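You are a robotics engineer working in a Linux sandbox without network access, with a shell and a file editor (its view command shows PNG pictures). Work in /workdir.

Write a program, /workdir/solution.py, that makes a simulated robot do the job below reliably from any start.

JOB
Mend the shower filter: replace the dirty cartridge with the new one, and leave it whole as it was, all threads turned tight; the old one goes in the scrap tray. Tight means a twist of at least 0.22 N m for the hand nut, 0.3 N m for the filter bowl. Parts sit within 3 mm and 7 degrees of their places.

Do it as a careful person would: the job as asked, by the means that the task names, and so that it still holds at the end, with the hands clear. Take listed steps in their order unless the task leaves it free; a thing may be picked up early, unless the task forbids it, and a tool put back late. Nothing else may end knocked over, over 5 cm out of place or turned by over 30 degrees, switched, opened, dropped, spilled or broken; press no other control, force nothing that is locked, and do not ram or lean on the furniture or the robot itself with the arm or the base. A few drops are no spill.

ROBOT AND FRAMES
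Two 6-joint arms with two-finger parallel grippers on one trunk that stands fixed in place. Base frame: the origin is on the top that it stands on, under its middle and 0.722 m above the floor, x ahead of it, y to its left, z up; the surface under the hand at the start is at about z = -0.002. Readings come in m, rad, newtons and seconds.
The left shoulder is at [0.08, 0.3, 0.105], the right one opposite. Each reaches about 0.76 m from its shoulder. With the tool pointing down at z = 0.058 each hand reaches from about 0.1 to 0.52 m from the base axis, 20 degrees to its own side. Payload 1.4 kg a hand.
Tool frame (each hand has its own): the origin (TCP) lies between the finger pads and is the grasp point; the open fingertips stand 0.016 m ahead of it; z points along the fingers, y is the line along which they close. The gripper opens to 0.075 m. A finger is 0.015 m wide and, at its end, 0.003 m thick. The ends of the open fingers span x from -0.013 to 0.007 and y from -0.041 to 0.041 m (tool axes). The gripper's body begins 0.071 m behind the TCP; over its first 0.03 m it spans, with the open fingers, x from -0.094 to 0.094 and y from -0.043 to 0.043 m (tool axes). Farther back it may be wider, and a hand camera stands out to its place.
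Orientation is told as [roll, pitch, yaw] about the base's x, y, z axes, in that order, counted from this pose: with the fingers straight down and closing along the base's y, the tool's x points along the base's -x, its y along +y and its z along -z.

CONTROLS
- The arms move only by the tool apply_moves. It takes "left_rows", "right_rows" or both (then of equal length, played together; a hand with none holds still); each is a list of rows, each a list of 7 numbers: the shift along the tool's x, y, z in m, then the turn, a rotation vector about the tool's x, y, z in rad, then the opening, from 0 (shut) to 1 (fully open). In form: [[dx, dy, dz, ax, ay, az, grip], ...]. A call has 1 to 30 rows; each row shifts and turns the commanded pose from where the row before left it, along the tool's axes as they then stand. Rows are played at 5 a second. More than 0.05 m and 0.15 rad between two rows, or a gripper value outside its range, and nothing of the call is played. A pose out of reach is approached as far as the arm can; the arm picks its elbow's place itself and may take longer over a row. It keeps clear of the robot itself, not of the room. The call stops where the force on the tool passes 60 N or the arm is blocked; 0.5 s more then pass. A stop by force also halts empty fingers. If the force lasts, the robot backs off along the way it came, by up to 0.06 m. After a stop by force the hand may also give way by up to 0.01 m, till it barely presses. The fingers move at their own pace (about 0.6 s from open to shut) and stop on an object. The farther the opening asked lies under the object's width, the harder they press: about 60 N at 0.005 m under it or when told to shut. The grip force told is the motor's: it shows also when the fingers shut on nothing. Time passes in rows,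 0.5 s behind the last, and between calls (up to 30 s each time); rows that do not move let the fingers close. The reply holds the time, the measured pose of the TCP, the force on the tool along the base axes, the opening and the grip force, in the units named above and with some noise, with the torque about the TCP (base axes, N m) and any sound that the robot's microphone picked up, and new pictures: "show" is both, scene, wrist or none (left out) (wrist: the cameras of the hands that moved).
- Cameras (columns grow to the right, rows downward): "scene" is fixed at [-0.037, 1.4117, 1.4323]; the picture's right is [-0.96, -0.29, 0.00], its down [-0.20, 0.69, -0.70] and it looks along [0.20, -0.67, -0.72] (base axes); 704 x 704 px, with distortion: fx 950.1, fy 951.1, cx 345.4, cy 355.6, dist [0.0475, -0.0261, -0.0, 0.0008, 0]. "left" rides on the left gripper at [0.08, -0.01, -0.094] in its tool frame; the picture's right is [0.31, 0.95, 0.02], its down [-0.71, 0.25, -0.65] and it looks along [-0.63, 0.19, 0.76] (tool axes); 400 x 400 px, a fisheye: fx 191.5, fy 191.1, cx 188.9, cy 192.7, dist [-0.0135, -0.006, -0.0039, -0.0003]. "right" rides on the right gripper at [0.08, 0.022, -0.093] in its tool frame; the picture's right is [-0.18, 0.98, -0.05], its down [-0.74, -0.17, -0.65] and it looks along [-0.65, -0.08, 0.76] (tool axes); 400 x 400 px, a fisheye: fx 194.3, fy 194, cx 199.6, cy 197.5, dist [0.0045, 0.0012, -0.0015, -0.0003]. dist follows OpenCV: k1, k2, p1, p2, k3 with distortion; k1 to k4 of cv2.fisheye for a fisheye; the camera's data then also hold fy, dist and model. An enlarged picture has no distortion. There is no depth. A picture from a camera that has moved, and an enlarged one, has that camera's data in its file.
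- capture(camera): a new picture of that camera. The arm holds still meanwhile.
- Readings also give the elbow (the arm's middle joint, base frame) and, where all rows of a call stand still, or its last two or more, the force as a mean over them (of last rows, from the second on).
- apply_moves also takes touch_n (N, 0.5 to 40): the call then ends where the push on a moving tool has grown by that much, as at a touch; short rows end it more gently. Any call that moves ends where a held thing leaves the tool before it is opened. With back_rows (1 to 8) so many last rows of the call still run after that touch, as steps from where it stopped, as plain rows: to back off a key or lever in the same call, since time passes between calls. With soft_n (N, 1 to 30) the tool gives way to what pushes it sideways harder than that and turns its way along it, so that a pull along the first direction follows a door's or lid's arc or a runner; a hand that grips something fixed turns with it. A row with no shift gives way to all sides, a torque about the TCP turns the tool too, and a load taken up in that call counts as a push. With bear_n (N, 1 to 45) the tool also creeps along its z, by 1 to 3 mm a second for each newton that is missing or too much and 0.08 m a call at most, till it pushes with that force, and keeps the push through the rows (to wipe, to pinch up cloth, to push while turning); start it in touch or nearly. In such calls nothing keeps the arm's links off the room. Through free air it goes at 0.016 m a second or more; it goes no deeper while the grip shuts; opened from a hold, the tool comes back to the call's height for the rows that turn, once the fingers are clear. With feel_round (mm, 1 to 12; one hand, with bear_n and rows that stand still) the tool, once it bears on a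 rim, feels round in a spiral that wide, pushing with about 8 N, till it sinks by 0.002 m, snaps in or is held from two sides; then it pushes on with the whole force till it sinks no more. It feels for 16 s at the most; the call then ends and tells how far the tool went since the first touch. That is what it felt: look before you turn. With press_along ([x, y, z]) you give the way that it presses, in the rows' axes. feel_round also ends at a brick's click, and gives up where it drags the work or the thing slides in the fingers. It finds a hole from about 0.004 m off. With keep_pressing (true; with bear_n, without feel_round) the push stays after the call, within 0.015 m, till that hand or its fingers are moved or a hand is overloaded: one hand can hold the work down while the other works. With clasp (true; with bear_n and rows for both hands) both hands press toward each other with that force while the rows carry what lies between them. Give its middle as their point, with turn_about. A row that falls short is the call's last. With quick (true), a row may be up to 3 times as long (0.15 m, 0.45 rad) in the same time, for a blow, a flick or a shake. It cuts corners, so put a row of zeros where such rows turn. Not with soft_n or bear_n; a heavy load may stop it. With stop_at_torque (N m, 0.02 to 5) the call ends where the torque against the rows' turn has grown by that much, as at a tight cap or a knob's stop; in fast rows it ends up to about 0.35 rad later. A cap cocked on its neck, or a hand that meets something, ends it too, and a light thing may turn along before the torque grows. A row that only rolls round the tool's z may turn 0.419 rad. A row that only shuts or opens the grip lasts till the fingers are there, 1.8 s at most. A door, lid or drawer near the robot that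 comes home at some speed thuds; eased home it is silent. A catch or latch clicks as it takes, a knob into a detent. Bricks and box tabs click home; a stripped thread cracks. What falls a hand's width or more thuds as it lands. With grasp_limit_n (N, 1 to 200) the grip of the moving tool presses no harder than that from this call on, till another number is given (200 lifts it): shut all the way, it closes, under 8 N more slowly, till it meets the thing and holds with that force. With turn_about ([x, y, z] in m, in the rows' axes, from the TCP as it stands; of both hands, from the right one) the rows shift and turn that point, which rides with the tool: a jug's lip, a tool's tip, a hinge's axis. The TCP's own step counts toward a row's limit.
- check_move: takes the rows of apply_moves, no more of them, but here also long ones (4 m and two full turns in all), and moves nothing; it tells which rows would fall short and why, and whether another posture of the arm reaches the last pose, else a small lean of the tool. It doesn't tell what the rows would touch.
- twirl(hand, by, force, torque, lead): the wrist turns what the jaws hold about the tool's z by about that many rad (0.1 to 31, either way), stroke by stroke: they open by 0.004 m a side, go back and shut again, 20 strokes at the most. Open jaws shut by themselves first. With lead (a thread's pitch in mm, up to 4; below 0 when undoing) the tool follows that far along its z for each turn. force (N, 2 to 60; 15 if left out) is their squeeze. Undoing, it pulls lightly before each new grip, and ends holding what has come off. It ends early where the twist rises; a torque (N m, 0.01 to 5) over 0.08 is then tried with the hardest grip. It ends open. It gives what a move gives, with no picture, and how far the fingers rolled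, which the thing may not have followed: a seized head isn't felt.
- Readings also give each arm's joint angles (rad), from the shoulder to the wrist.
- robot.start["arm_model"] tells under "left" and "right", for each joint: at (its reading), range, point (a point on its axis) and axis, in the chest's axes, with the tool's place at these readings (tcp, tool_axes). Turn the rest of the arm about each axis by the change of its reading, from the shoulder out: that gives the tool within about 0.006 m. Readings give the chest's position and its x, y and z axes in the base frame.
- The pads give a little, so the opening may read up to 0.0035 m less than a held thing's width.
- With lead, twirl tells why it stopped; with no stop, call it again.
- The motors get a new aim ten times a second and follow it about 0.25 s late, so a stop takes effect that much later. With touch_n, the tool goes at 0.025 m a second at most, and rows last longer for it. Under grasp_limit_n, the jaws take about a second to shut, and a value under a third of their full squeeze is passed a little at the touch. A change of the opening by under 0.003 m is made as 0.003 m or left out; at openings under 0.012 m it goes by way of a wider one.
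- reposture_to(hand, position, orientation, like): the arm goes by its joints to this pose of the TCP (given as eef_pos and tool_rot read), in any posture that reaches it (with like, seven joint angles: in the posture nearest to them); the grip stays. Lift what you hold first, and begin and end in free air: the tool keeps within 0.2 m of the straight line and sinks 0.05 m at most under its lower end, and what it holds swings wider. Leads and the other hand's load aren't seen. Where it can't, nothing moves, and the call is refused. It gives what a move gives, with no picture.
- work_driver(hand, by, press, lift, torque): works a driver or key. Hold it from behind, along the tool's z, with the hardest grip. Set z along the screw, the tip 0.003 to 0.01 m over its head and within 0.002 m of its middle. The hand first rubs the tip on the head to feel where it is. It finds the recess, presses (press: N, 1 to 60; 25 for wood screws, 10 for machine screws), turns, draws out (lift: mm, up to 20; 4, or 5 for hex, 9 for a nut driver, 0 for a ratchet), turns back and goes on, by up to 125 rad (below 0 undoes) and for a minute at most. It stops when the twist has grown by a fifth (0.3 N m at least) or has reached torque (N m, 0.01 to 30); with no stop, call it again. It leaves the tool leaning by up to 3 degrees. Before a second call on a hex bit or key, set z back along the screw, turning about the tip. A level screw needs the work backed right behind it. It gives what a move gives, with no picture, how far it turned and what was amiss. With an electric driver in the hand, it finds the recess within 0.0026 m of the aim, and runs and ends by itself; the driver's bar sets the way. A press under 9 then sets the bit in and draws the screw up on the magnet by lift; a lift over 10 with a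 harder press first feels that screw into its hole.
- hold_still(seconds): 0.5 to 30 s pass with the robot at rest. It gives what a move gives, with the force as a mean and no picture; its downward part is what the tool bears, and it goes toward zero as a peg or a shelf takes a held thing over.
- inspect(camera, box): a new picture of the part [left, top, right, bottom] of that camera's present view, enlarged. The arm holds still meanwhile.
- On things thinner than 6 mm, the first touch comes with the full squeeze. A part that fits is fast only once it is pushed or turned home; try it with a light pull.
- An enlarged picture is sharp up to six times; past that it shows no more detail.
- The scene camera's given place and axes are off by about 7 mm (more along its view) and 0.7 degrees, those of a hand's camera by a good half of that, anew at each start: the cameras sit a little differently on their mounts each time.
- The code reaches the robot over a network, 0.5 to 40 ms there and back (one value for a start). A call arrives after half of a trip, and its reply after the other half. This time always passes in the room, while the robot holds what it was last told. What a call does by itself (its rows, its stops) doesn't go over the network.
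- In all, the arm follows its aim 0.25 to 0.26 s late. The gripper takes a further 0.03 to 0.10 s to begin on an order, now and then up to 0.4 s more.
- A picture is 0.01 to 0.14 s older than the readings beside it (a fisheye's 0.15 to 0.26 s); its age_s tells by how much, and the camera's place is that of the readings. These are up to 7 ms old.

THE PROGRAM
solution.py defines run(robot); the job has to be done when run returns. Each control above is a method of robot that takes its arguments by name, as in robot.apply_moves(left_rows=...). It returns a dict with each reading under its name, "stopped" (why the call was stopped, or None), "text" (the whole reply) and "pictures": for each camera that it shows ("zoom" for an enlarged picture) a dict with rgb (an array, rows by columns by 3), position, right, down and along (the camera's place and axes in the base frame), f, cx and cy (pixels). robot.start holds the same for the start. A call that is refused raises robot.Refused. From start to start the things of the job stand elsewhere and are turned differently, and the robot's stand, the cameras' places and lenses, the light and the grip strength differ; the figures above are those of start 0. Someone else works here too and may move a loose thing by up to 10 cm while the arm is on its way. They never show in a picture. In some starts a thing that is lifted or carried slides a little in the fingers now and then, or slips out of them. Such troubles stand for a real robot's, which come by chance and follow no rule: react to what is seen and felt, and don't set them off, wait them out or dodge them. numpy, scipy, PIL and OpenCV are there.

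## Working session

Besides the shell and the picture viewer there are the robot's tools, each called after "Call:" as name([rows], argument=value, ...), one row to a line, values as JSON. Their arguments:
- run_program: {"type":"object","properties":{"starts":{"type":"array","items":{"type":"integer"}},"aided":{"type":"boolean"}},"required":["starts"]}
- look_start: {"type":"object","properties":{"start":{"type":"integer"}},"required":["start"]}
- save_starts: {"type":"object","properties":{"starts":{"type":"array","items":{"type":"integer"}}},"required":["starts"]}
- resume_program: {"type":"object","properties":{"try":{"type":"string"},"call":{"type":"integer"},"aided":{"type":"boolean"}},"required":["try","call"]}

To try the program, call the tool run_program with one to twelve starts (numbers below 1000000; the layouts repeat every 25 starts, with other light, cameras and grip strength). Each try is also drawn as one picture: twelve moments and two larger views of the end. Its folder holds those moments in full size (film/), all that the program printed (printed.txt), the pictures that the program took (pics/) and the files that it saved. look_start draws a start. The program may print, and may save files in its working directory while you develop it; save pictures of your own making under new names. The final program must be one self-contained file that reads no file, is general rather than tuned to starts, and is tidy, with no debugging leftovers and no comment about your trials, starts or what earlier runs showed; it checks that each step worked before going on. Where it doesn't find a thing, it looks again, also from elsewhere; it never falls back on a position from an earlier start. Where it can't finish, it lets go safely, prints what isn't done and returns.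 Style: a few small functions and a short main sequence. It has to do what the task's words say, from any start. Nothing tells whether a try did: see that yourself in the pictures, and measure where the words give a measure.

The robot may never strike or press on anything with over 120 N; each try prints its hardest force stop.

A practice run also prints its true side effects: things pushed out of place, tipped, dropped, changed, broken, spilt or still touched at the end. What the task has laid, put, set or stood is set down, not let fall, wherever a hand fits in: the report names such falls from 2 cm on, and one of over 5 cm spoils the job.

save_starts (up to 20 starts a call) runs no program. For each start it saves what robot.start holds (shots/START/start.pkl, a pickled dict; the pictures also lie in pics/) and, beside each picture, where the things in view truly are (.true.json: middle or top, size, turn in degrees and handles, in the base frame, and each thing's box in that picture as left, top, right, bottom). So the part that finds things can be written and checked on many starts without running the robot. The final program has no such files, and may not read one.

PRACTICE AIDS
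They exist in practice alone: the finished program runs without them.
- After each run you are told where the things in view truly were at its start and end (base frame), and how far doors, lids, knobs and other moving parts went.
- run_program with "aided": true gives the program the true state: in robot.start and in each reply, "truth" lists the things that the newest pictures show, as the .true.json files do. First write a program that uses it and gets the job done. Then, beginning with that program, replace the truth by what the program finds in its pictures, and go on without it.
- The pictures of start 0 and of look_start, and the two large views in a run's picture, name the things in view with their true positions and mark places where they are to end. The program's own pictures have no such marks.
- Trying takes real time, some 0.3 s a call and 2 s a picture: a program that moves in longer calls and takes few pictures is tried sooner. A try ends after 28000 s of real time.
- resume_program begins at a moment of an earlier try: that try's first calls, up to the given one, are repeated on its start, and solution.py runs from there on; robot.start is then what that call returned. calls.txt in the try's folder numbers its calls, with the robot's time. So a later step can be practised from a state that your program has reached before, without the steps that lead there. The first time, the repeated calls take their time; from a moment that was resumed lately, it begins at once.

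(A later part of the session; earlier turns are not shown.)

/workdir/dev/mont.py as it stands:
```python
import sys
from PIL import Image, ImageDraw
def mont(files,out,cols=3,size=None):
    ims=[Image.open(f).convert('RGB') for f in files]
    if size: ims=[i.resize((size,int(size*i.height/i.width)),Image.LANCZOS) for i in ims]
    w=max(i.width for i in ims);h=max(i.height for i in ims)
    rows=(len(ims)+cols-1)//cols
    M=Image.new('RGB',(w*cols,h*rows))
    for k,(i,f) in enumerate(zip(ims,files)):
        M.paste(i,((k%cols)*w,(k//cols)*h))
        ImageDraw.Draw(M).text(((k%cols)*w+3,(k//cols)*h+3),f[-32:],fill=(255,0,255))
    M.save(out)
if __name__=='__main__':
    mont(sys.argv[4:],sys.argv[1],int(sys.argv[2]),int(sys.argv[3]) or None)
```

```bash
cd /workdir; sed -n 1130,1337p solution.py
```

```text
        eased = moved(pressed, UP * (arm.pose[2, 3] - pressed[2, 3] - 0.0035))
        spiral = [moved(eased, heading(step / 2) * np.sin(step / 16) * widest) for step in range(25)]
        arm.move(*spiral, *reversed(spiral))  # one way alone would roll the part round
        arm.move(pressed, speed=0.015, press=1.5, rest=1)
    return part.at(0)[2] < level


def nearest_quarter(pose, thing):
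    """The pose, turned by the quarter turns that bring it nearest to the thing's."""
    quarters = [pose @ frame(axes=turn(UP * quarter * np.pi / 2)) for quarter in range(4)]
    return min(quarters, key=lambda turned: norm(gap(turned, thing.pose)))


def slip_on(arm, holder, height):
    """Lower the held part onto the holder's mouth at that height, at places in a spiral, till it goes on."""
    part, mouth, drift = arm.held, holder.at(0, height), np.zeros(3)

    def foot_at(point):
        return moved(arm.aim, point - (arm.aim @ arm.grasp)[:3, 3])

    for attempt in range(9):
        place = mouth - drift + heading(2.4 * attempt) * 0.0007 * np.sqrt(attempt)
        arm.move(foot_at(place + UP * 0.005), speed=0.03)
        if part.pitch or part.chains:
            square = arm.swing + gap(part.pose, nearest_quarter(holder.pose, part))[5] - 0.02 * np.sin(2 * attempt)
            swing_to(arm, part, 0.6 if part.pitch else square)
            arm.move(foot_at(place + UP * 0.004), speed=0.03)
        arm.settle(0.0005, arm.grasp[:3, 3], 4)
        arm.move(foot_at(place - UP * (0.003 if part.pitch else 0.006)), speed=0.015)
        arm.move(arm.aim, press=1.5 + min(part.weight, 2))
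        see_in_hand(arm)
        drift = (drift + at_height(part.at(0) - place, 0)) / 2
        if thread_takes(arm, part) if part.pitch else sinks_in(arm, part, mouth[2] - 0.0045):
            return
        arm.move(foot_at(place + UP * 0.008), speed=0.03, rest=1)
        see_in_hand(arm)
    raise Failed(f"the {part.name} does not go on")


def slide_down(bench, arm):
    """Lead the held part past the ledge under the rod's thread, where it may catch, and down to its place."""
    part, head = arm.held, bench.head
    for level in (head.at(0, ROD_LEDGE * head.scale)[2] - 0.006, bench.home(part)[2, 3] + 0.005):
        down = head.pose[:3, 2] * (level - part.at(0)[2])
        arm.move(frame(arm.pose[:3, 3] + down, arm.aim[:3, :3]), speed=0.02, press=1.5)
        if not sinks_in(arm, part, level + 0.0015):
            raise Failed(f"the {part.name} sticks on the rod")
    touch_down(arm)


# ---------------------------------------------------------------- the job

def look_over(bench):
    """Calibrate the arms and find all that the job needs."""
    wake(bench)
    find_filter(bench)
    bench.found_at = bench.filter.pose
    find_mat(bench)
    find_tray(bench)
    locate(bench, bench.new)


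def hold_over(bench, arm, whole, goal):
    """Lift the closed filter and hold it just over the goal, turned like it."""
    pick_up(bench, arm, whole, goal[:3, 3])
    whole.weight += arm.excess_load()
    for _ in range(2):
        arm.move(arm.raised(goal @ inv(arm.grasp), 0.016), speed=0.04, rest=2)
        see_in_hand(arm)


def seat(bench, whole):
    """See that the closed filter stands square in the cradle, which keeps its head from turning."""
    arm = bench.worker
    for _ in range(3):
        find_filter(bench)
        find_cradle(bench)
        goal = nearest_quarter(bench.cradle.pose, whole)
        if (np.abs(gap(moved(goal, -UP * 0.002), whole.pose)) < (0.008, 0.008, 0.0065, 0.04, 0.04, 0.1)).all():
            bench.head.pose, whole.pose = whole.pose @ frame(UP * SEAT * whole.scale), None
            for part in bench.parts[:-1]:
                part.pose = bench.home(part)
            return
        hold_over(bench, arm, whole, goal)
        slip_on(arm, bench.cradle, 0.009)
        touch_down(arm)
        let_go(arm)
    raise Failed("the filter does not go into its cradle")


def put_aside(bench, part, taker=None):
    """Stand the part on a free spot, if it can be in reach of the arm that is to take it from there."""
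    arm = locate(bench, part)
    spot = bench.free_spot(part, arm, taker or bench.worker)
    if norm(part.tilt) > 0.15 and best_grip(bench, arm, part, (spot, spot + UP * 0.05)) is None:
        spot = bench.free_spot(part, arm, reach=0.3)
    pick_up(bench, arm, part, spot, spot + UP * 0.05)
    set_down(bench, arm, spot)


def make_ready(bench, part, taker):
    """Locate the part, and see that it stands upright, and where this arm can take it."""
    for _ in range(3):
        arm = locate(bench, part, None if bench.on_rod(part) else taker)
        if arm is taker and norm(part.tilt) < 0.15 and (part is bench.dirty or not bench.on_rod(part)):
            return
        put_aside(bench, part, taker)
    raise Failed(f"the {part.name} cannot be brought within reach")


def scrap(bench, part):
    """Stand the part in the tray, by way of the other arm if need be."""
    tray, arm = bench.tray, arm_for(bench, bench.tray.at(0))
    make_ready(bench, part, arm)
    pick_up(bench, arm, part, tray.at(0), tray.at(0, 0.05))
    find_tray(bench, arm)
    set_down(bench, arm, tray.at(0, 0.004))
    find_tray(bench, arm)
    if apart(part.at(0), tray.at(0)) > 0.03:
        raise Failed(f"the {part.name} is not in the tray")


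def install(bench, part):
    """Put the part in its place in the filter, tight if it has a thread."""
    arm, head = bench.worker, bench.head
    make_ready(bench, part, arm)
    if part is bench.bowl:
        locate(bench, bench.nut)
        head.pose = moved(head.pose, (bench.nut.at(0) - bench.home(bench.nut)[:3, 3]) * [1, 1, 0])
    else:
        find_rod(bench, part.level)
    above, home = head.at(1, 0.02), bench.home(part)[:3, 3]
    pick_up(bench, arm, part, home, above + UP * 0.01)
    carry(bench, arm, home, above)
    slip_on(arm, head, COLLAR * head.scale if part is bench.bowl else head.height)
    if part.pitch:
        screw_tight(arm, part)
    else:
        slide_down(bench, arm)
    let_go(arm)
    part.pose = bench.home(part)
    locate(bench, part)
    if not bench.on_rod(part) or part.at(0)[2] > home[2] + 0.0025:
        raise Failed(f"the {part.name} is not down in its place")


def put_back(bench, whole):
    """Stand the closed filter as it was found, if that was well away from its cradle."""
    arm, goal = bench.worker, bench.found_at
    if apart(goal[:3, 3], bench.cradle.at(0)) < 0.038:
        return
    if whole.pose is None:
        whole.pose = bench.head.pose @ frame(-UP * SEAT * whole.scale)
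        for part in (*filter(bench.on_rod, bench.parts), bench.head):
            part.pose = None
    find_filter(bench)
    hold_over(bench, arm, whole, goal)
    touch_down(arm)
    let_go(arm)
    find_filter(bench)
    if apart(whole.at(0), goal[:3, 3]) > 0.03:
        raise Failed("the filter does not stand where it was put")


def recover(bench):
    """Stand what is still held on a free spot, and take the open hands up."""
    for arm in bench.arms:
        part = arm.held
        for _ in range(3):
            if arm.held and holds(arm, part):
                with contextlib.suppress(Failed):
                    arm.move(arm.raised(arm.aim, max(lift_for(bench, part), 0)), speed=0.04)
                    set_down(bench, arm, bench.cradle.at(0) if part is bench.filter else bench.free_spot(part, arm))
        if arm.held:
            arm.held = None
            part.pose = bench.home(part) if bench.on_rod(part, 0.07) else frame(at_height(part.at(0), bench.top))
        if arm.grip < 1:
            let_go(arm)


def persist(bench, step, part):
    for _ in range(6):
        try:
            return step(bench, part)
        except Failed as trouble:
            print(f"Trying again, as {trouble}.")
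            recover(bench)
    raise Failed(f"the {part.name} could not be put where it belongs")


def run(robot):
    bench = Bench(robot)
    steps = [(seat, bench.filter),
             *[(put_aside, part) for part in (bench.bowl, bench.nut, bench.block, bench.spacer)],
             (scrap, bench.dirty),
             *[(install, part) for part in (bench.new, bench.spacer, bench.block, bench.nut, bench.bowl)],
             (put_back, bench.filter)]
    try:
        look_over(bench)
        while steps:
            persist(bench, *steps[0])
            del steps[0]
        print("The filter is mended and the dirty cartridge is in the scrap tray.")
    except Failed as trouble:
        undone = ", ".join(f"{step.__name__.replace('_', ' ')} the {part.name}" for step, part in steps)
        print(f"The job is not finished: {trouble}. Still to do: {undone}.")
    with contextlib.suppress(Failed):
        make_way(bench)
```

View /workdir/runs/066_start642/film.png

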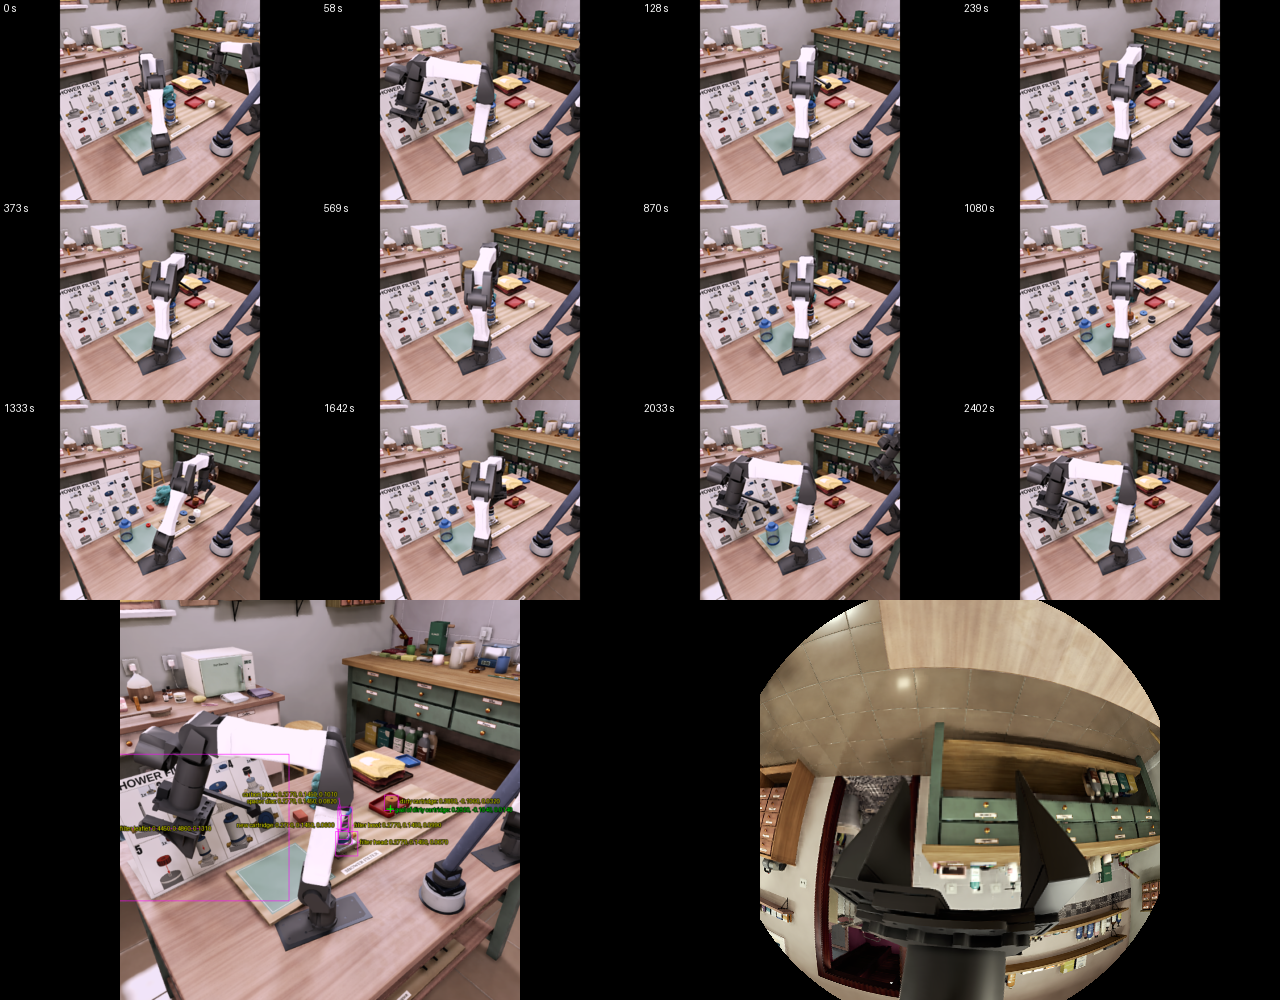

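```bash
cd /workdir; ls runs/066_start642; grep -n -i -E "torque|twirl" runs/066_start642/calls.txt | tail -12 | cut -c1-260; grep -n -i "left the tool" runs/066_start6*/calls.txt | cut -c1-300
```

```text
calls.txt
film
film.png
pics
printed.txt
solution.py
```

```bash
cd /workdir; sed -n 880,1130p solution.py; grep -n "twist=" solution.py; tail -30 runs/066_start642/calls.txt | cut -c1-200
```

```text
    arm.move(*way_over(bench, arm, goal), rest=2)
    arm.anchor()


def way_over(bench, arm, goal):
    bulk = HAND
    if arm.held:
        rim = [arm.held.radius * heading(angle) for angle in np.arange(0, 6.2, 0.52)]
        bulk = np.r_[HAND, apply(arm.grasp, rim)]
    for floor in np.arange(0.075, 0.2, 0.02):
        way = arm.arc(*[arm.raised(end, max(floor - apply(end, bulk)[:, 2].min(), 0)) for end in (arm.aim, goal)])
        if min(bench.clearance(apply(pose, bulk), bench.standing(arm.held)) for pose in way) > 0.018:
            break
    return way


def make_way(bench, working=None):
    """Take all but the working arm to their rest, up and out at the side."""
    for arm in bench.arms:
        rest = arm.stance(arm.base + heading(1.1 * np.sign(arm.base[1])) * 0.27 + UP * 0.22, 0.4)
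        if arm is not working and norm(gap(arm.aim, rest)) > 0.05:
            arm.move(*arm.arc(arm.raised(arm.aim, max(0.22 - arm.aim[2, 3], 0)), rest))


def presenting(bench, arm, grasp, *points):
    """The easiest poses that bring the foot of a part so grasped to the points, or None."""
    most = 1.3 if norm(grasp[:3, 3]) > 0.08 else 0.7  # over a tall part the hand may lean farther
    lean = np.clip(np.arctan2(-grasp[0, 2], -grasp[2, 2]), -0.7, most)
    options = []
    for swing in np.arange(-1.6, 1.7, 0.4):
        poses = [arm.stance(point, lean, swing) for point in points]
        poses = [moved(pose, point - (pose @ grasp)[:3, 3]) for pose, point in zip(poses, points)]
        options.append((abs(swing) + 100 * bench.crowding(arm, poses[0]), poses))
    options.sort(key=lambda option: option[0])
    return next((poses for _, poses in options if all(map(arm.reaches, poses))), None)


def lift_for(bench, part):
    """How far the part has to go along its axis to be clear."""
    return bench.head.at(1, 0.02)[2] - part.at(0)[2] if bench.on_rod(part) else 0.03


def best_grip(bench, arm, part, goals):
    """The easiest hold, if any, for lifting the part and standing it at the goals; either end may be its top."""
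    options, leans = [], np.arange(-1.2, 1.65 if part is bench.bowl else 1.25, 0.1)
    for axes in (part.pose[:3, :3], part.pose[:3, :3] @ FINGERS_DOWN)[:2 if part.bore else 1]:
        turned = part.placed(part.at(0.5), axes)
        point, tilt = turned.at(1, -part.pinch), turned.tilt * (norm(turned.tilt) > 0.07)
        for lean, swing in itertools.product(leans, np.arange(-3, 3.1, 0.3)):
            pose = frame(point, turn(tilt)) @ frame(-point) @ arm.stance(point, lean, swing)
            if pose[2, 2] < -0.76 and bench.off_leaflet(apply(pose, HAND)).min() > 0:
                cost = 3 * abs(lean - 0.12) + 0.3 * abs(swing) + 100 * bench.crowding(arm, pose)
                options.append((cost, pose, turned.pose))
    for _, pose, part.pose in sorted(options, key=lambda option: option[0]):
        if (arm.reaches(pose) and arm.reaches(moved(pose, UP * (lift_for(bench, part) + 0.01)))
                and presenting(bench, arm, inv(pose) @ part.pose, *goals)):
            return pose
    return None


def holds(arm, part):
    return abs(arm.reading("gripper_width") + 0.001 - part.width) < 0.005


def shut_on(arm, part, force):
    arm.settle(tries=3)
    arm.jaws(0, force)
    if not holds(arm, part):
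        raise Failed(f"the fingers missed the {part.name}")


def see_in_hand(arm):
    """Check that the part is still held, and measure how it sits in the fingers if that can be seen."""
    if not holds(arm, arm.held):
        raise Failed(f"the {arm.held.name} has slipped out of the fingers")
    view = arm.look(arm.held)
    for shift, tilt in ((0.0015, 0.04), (0.005, 0.15)):
        seen = replace(arm.held)
        if fit(seen, [view], shift, (tilt, tilt, 0.15)) > FOUND:
            arm.held.pose, arm.grasp = seen.pose, inv(arm.pose) @ seen.pose
            return


def pick_up(bench, arm, part, *goals):
    """Lift a part that has just been located, unscrewing it if need be."""
    if part.pitch and bench.on_rod(part):
        unscrew(bench, arm, part)
    else:
        pose = best_grip(bench, arm, part, goals)
        if pose is None:
            raise Failed(f"the {part.name} lies where it cannot be gripped")
        travel(bench, arm, pose)
        if fit(part, [arm.look(part)], 0.001, (0.01, 0.01, 0)) < 0.8 * FOUND:
            raise Failed(f"the {part.name} has been moved")
        arm.move(pose, speed=0.06)
        shut_on(arm, part, 25 + 8 * part.weight)
    arm.held, arm.grasp = part, inv(arm.pose) @ part.pose
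    along = bench.head.pose[:3, 2] if bench.on_rod(part) else UP
    arm.move(moved(arm.aim, along * lift_for(bench, part)), speed=0.04, rest=2)
    see_in_hand(arm)


def carry(bench, arm, goal, above):
    """Bring the foot of the held part to the point above the goal, upright."""
    for _ in range(2):
        poses = presenting(bench, arm, arm.grasp, goal, above)
        if not poses:
            raise Failed(f"the {arm.held.name} cannot be brought to its place as it is held")
        travel(bench, arm, poses[1])
        see_in_hand(arm)
    arm.move(poses[1], speed=0.06)
    arm.settle(0.001, arm.grasp[:3, 3], 3)


def touch_down(arm):
    """Sink in small steps till the held part bears on something and the hand follows no more."""
    heights = [np.inf] * 3
    for _ in range(30):
        arm.move(moved(arm.aim, -UP * 0.002))
        heights.append(arm.pose[2, 3])
        if heights[-4] - heights[-1] < 0.0015:
            arm.move(moved(arm.aim, UP * 0.005))
            return
    raise Failed(f"there is nothing under the {arm.held.name}")


def let_go(arm):
    """Open a little, rise clear, and open wide."""
    part, arm.held = arm.held, None
    if part:
        arm.move(arm.aim)
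    arm.jaws(arm.reading("gripper_width") + 0.016)
    arm.move(arm.raised(arm.aim, 0.03), speed=0.06)
    arm.jaws(0.075)


def wipe_off(arm, part, low):
    """Feel if the part has come up clinging to a finger; if so, let it go again while pressing it down."""
    for _ in range(3):
        arm.jaws(0, 10)
        if not holds(arm, part):
            break
        arm.move(low, speed=0.03)
        arm.move(moved(low, -UP * 0.003), press=8)
        let_go(arm)
    arm.jaws(0.075)


def set_down(bench, arm, spot):
    """Stand the held part at the spot and see that it stands there."""
    part = arm.held
    carry(bench, arm, spot, spot + UP * 0.022)
    touch_down(arm)
    low = arm.aim
    let_go(arm)
    part.pose = frame(part.at(0))
    if fit(part, [arm.look(part)]) < FOUND:
        wipe_off(arm, part, low)
        locate(bench, part)
    if norm(part.tilt) > 0.2 or apart(part.at(0), spot) > 0.03:
        raise Failed(f"the {part.name} does not stand where it was put")
    part.pose = frame(at_height(part.at(0), spot[2]))


# ---------------------------------------------------------------- threads

def widest_stroke(arm, point, lift=0.0):
    """The lean, and the swing to either side, for turning a part that is then lifted so far."""
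    for span, lean in itertools.product(np.arange(1.45, 0.5, -0.15), np.arange(0.1, 0.65, 0.05)):
        poses = [arm.stance(point + UP * 0.008, lean, swing) for swing in (-span, span)]
        if lean < 0.22 + 4 * lift and all(map(arm.reaches, poses + [arm.stance(point + UP * lift, lean)])):
            return lean, span
    raise Failed("the arm has no room to turn there")


def swing_to(arm, part, end, press=0.0, **options):
    """Swing the hand round the part, along its thread if pressing; tells if a torque ended it."""
    axis, rise = frame(part.at(1)), part.pitch / (2 * np.pi) if press else 0
    angles = np.linspace(0, end - arm.swing, int(abs(end - arm.swing) / 0.105) + 2)[1:]
    poses = [axis @ frame(UP * rise * angle, turn(UP * angle)) @ inv(axis) @ arm.aim for angle in angles]
    return arm.move(*itertools.takewhile(arm.reaches, poses), press=press, **options)


def take_hold(arm, part, lean, swing, force):
    """Open, swing back round the threaded part, see where it has got to, and shut on it."""
    arm.held = None
    arm.jaws(part.width + 0.02)
    views = [arm.look(part)]
    swing_to(arm, part, swing, rest=1)
    if fit(part, views + [arm.look(part)], 0.002, (0.01, 0.01, 0)) < FOUND / 1.5:
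        raise Failed(f"the {part.name} has left its thread")
    arm.move(arm.stance(part.at(1, -part.pinch), lean, swing), speed=0.05)
    shut_on(arm, part, force)


def comes_off(arm, part, least):
    """Pull lightly; tells if the part follows by at least so much, and then keeps hold of it."""
    arm.move(arm.aim)
    aim, height = arm.aim, arm.pose[2, 3]
    if not arm.held:
        arm.held, arm.grasp = part, inv(arm.pose) @ frame(part.at(0))
    arm.move(moved(aim, UP * (height + 0.0055 - aim[2, 3])), speed=0.02)
    if arm.pose[2, 3] < height + least:
        arm.held = None
        arm.move(aim)
    return arm.held is part


def unscrew(bench, arm, part):
    """Try if the part is loose already; if not, turn it stroke by stroke till it comes off its thread."""
    for stroke in range(30):
        lift = 0 if stroke in (1, 2, 3) else lift_for(bench, part) + 0.012
        lean, span = widest_stroke(arm, part.at(1, -part.pinch), lift)
        take_hold(arm, part, lean, -span if stroke else 0, 200 if stroke % 5 == 1 else 40)
        if stroke:
            swing_to(arm, part, span, press=2)
        if lift and comes_off(arm, part, 0.003):
            swing_to(arm, part, 0)
            return
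        arm.move(arm.aim)
    raise Failed(f"the {part.name} does not come off")


def screw_tight(arm, part):
    """Run the part down its thread with a light grip, then tighten it with a hard one."""
    for _ in range(30):
        lean, span = widest_stroke(arm, part.at(1, -part.pinch))
        take_hold(arm, part, lean, span, 12)
        if swing_to(arm, part, -span, press=3, stop_at_torque=0.12):
            take_hold(arm, part, lean, 0.5, 200)
            for swing in np.arange(0.475, -0.7, -0.025):
                swing_to(arm, part, swing, press=4)
                if arm.reading("ft_torque")[2] > part.twist:
                    arm.move(arm.pose)
                    return
        arm.move(arm.aim)
    raise Failed(f"the {part.name} does not come tight")


def thread_takes(arm, part):
    """Press the part on its thread and give it a first turn; tells if that holds it."""
    arm.move(moved(arm.aim, UP * (arm.pose[2, 3] - arm.aim[2, 3] - 0.001)), press=2 + part.weight)
    swing_to(arm, part, -1.45, press=2 + part.weight)
    return not comes_off(arm, part, 0.0015)


def sinks_in(arm, part, level):
    """Tells if the pressed part goes down to the level, with a light wobble if need be."""
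    if part.at(0)[2] > level:
        pressed, widest = arm.aim, max(0.07 * part.height, 0.0025)
        eased = moved(pressed, UP * (arm.pose[2, 3] - pressed[2, 3] - 0.0035))
604:        self.bowl = Thing("filter bowl", BOWL, colour=BLUE, pinch=0.005, weight=1.8, pitch=0.002, twist=0.6)
606:                         level=0.075, pinch=0.003, pitch=0.00125, twist=0.5)
1538 2369.3 s apply_moves
1539 2370.1 s apply_moves
1540 2370.8 s apply_moves
1541 2371.5 s apply_moves
1542 2372.2 s apply_moves
1543 2372.9 s apply_moves
1544 2373.6 s apply_moves
1545 2374.4 s apply_moves
1546 2375.1 s apply_moves
1547 2375.8 s apply_moves
1548 2376.5 s apply_moves
1549 2377.2 s apply_moves
1550 2378.0 s apply_moves
1551 2378.7 s apply_moves
1552 2379.4 s apply_moves
1553 2380.1 s apply_moves
1554 2380.8 s apply_moves
1555 2381.8 s apply_moves
1556 2382.9 s apply_moves
1557 2383.8 s apply_moves
1558 2386.5 s apply_moves
1559 2387.2 s reposture_to
1560 2387.3 s inspect
1561 2392.2 s apply_moves
1562 2392.9 s reposture_to
1563 2392.9 s inspect
1564 2396.1 s apply_moves
1565 2396.8 s reposture_to
1566 2396.8 s inspect
1567 2401.8 s apply_moves
```

Call:
run_program(starts=[6,21,24])

```text
start 6: the simulator could not run this start; take another

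start 21: the simulator could not run this start; take another

start 24: the simulator could not run this start; take another
```

Call:
run_program(starts=[629,632,633,634,637,638,641,643,647,651,659])

```text
start 629: the simulator could not run this start; take another

start 632: the simulator could not run this start; take another

start 633: the simulator could not run this start; take another

start 634: the simulator could not run this start; take another

start 637: the simulator could not run this start; take another

start 638: the simulator could not run this start; take another

start 641: the simulator could not run this start; take another

start 643: the simulator could not run this start; take another

start 647: the simulator could not run this start; take another

start 651: the simulator could not run this start; take another

start 659: the simulator could not run this start; take another
```

```bash
cd /workdir; df -h /workdir /tmp; df -i /workdir | tail -1; free -g; du -sh runs shots dev 2>/dev/null; ls runs | tail -20; for d in runs/067* runs/068*; do echo $d; ls -la $d | head; done 2>/dev/null | head -40; cmp solution.py dev/final_v9.py && echo same
```

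```text
Filesystem      Size  Used Avail Use% Mounted on
/dev/vda        252G   11G   71G  13% /
/dev/vda        252G   11G   71G  13% /
/dev/vda       16777216 45929 16731287    1% /
               total        used        free      shared  buff/cache   available
Mem:               3           0           3           0           0           3
Swap:              0           0           0
8.2G	runs
240M	shots
17M	dev
066_start636
066_start639
066_start640
066_start642
066_start644
066_start645
066_start648
066_start650
066_start652
066_start653
068_start629
068_start632
068_start633
068_start634
068_start637
068_start638
068_start641
068_start643
068_start647
068_start659
runs/067*
runs/068_start629
total 116
drwxr-xr-x   4 agent agent  4096 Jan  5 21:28 .
drwxr-xr-x 226 agent agent 12288 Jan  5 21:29 ..
drwxr-xr-x   2 agent agent 20480 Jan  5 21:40 .link
drwxr-xr-x   2 agent agent 12288 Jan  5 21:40 pics
-rw-r--r--   1 agent agent     0 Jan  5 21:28 printed.txt
-rw-r--r--   1 agent agent 64811 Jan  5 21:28 solution.py
runs/068_start632
total 112
drwxr-xr-x   4 agent agent  4096 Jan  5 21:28 .
drwxr-xr-x 226 agent agent 12288 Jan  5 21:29 ..
drwxr-xr-x   2 agent agent 20480 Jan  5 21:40 .link
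drwxr-xr-x   2 agent agent 12288 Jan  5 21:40 pics
-rw-r--r--   1 agent agent     0 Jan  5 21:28 printed.txt
-rw-r--r--   1 agent agent 64811 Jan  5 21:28 solution.py
runs/068_start633
total 112
drwxr-xr-x   4 agent agent  4096 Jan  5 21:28 .
drwxr-xr-x 226 agent agent 12288 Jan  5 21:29 ..
drwxr-xr-x   2 agent agent 20480 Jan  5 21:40 .link
drwxr-xr-x   2 agent agent 12288 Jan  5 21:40 pics
-rw-r--r--   1 agent agent     0 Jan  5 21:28 printed.txt
-rw-r--r--   1 agent agent 64811 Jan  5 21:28 solution.py
runs/068_start634
total 104
drwxr-xr-x   4 agent agent  4096 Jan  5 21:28 .
drwxr-xr-x 226 agent agent 12288 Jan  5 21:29 ..
drwxr-xr-x   2 agent agent 20480 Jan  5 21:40 .link
drwxr-xr-x   2 agent agent  4096 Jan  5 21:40 pics
-rw-r--r--   1 agent agent     0 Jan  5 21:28 printed.txt
-rw-r--r--   1 agent agent 64811 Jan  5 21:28 solution.py
runs/068_start637
total 104
drwxr-xr-x   4 agent agent  4096 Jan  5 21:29 .
drwxr-xr-x 226 agent agent 12288 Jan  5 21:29 ..
drwxr-xr-x   2 agent agent 20480 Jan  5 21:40 .link
drwxr-xr-x   2 agent agent  4096 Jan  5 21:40 pics
-rw-r--r--   1 agent agent     0 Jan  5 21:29 printed.txt
same
```

```bash
cd /workdir; for d in runs/068_start*; do l=$(ls -t $d/pics/*.png | head -1); echo "$d pics=$(ls $d/pics/*.png | wc -l) last=$(basename $l) at $(stat -c %y $l | cut -c12-19) printed=[$(cat $d/printed.txt | head -3 | cut -c1-200)]"; done; ps aux --sort=-rss | head -5 | cut -c1-160; uptime
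```

```text
runs/068_start629 pics=95 last=000_left.png at 00:00:00 printed=[]
runs/068_start632 pics=95 last=000_left.png at 00:00:00 printed=[]
runs/068_start633 pics=123 last=000_left.png at 00:00:00 printed=[]
runs/068_start634 pics=88 last=000_left.png at 00:00:00 printed=[]
runs/068_start637 pics=87 last=000_left.png at 00:00:00 printed=[]
runs/068_start638 pics=88 last=000_left.png at 00:00:00 printed=[]
runs/068_start641 pics=93 last=000_left.png at 00:00:00 printed=[]
runs/068_start643 pics=93 last=000_left.png at 00:00:00 printed=[]
runs/068_start647 pics=94 last=000_left.png at 00:00:00 printed=[]
runs/068_start659 pics=96 last=000_left.png at 00:00:00 printed=[]
USER       PID %CPU %MEM    VSZ   RSS TTY      STAT START   TIME COMMAND
root         1  0.9  0.3  65016 12980 ?        S<Ll 19:12   1:28 /process_api --firecracker-init --addr 0.0.0.0:2024 --max-ws-buffer-size 32768 --block-local-co
agent     4573  0.0  0.1   5652  4700 ?        Ss   19:19   0:00 bash /dev/fd/3
agent     5734  0.0  0.1   7112  4248 ?        R    21:42   0:00 ps aux --sort=-rss
 21:42:28 up  2:29,  0 users,  load average: 0.05, 1.22, 1.53
```

```bash
cd /workdir; for d in runs/068_start*; do echo "$d $(ls $d/pics/ | grep png | sort -n | tail -3 | tr '\n' ' ')"; done; cat dev/pc.py
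```

```text
runs/068_start629 339_zoom.png 347_zoom.png 349_zoom.png 
runs/068_start632 331_zoom.png 338_zoom.png 340_zoom.png 
runs/068_start633 347_zoom.png 356_zoom.png 358_zoom.png 
runs/068_start634 291_zoom.png 299_zoom.png 301_zoom.png 
runs/068_start637 296_zoom.png 299_zoom.png 303_zoom.png 
runs/068_start638 293_zoom.png 297_zoom.png 321_zoom.png 
runs/068_start641 326_zoom.png 334_zoom.png 336_zoom.png 
runs/068_start643 333_zoom.png 335_zoom.png 337_zoom.png 
runs/068_start647 329_zoom.png 331_zoom.png 340_zoom.png 
runs/068_start659 317_zoom.png 328_zoom.png 330_zoom.png 
# pc.py RUNDIR cols size call... : montage of the pictures of these calls of a final run
import sys,glob,json,os,subprocess
d='/workdir/runs/'+sys.argv[1]
calls=[int(l.split()[0]) for l in open(d+'/calls.txt') if l.split()[-1] in('capture','inspect')]
pics=sorted((f for f in glob.glob(d+'/pics/*.png') if not os.path.basename(f).startswith('000_')),key=lambda f:int(os.path.basename(f).split('_')[0]))
print(len(calls),len(pics)); M=dict(zip(calls,pics)); fs=[M[int(c)] for c in sys.argv[4:]]
for c,f in zip(sys.argv[4:],fs): print(c,os.path.basename(f),json.load(open(f[:-3]+'json')).get('position'))
subprocess.run(['python3','/workdir/dev/mont.py','/tmp/m.png',*sys.argv[2:4],*fs])
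```

```bash
cd /workdir; cmp solution.py dev/final_v9.py && echo "solution.py = final_v9"; ls runs | tail -12; fs=""; for d in runs/068_start*; do f=$(ls $d/pics/ 2>/dev/null | grep png | sort -n | tail -1); [ -n "$f" ] && fs="$fs $d/pics/$f"; done; echo $fs; python3 dev/mont.py /tmp/m.png 5 260 $fs; ls -la /tmp/m.png
```

```text
solution.py = final_v9
066_start652
066_start653
068_start629
068_start632
068_start633
068_start634
068_start637
068_start638
068_start641
068_start643
068_start647
068_start659
runs/068_start629/pics/349_zoom.png runs/068_start632/pics/340_zoom.png runs/068_start633/pics/358_zoom.png runs/068_start634/pics/301_zoom.png runs/068_start637/pics/303_zoom.png runs/068_start638/pics/321_zoom.png runs/068_start641/pics/336_zoom.png runs/068_start643/pics/337_zoom.png runs/068_start647/pics/340_zoom.png runs/068_start659/pics/330_zoom.png
-rw-r--r-- 1 agent agent 1028445 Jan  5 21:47 /tmp/m.png
```

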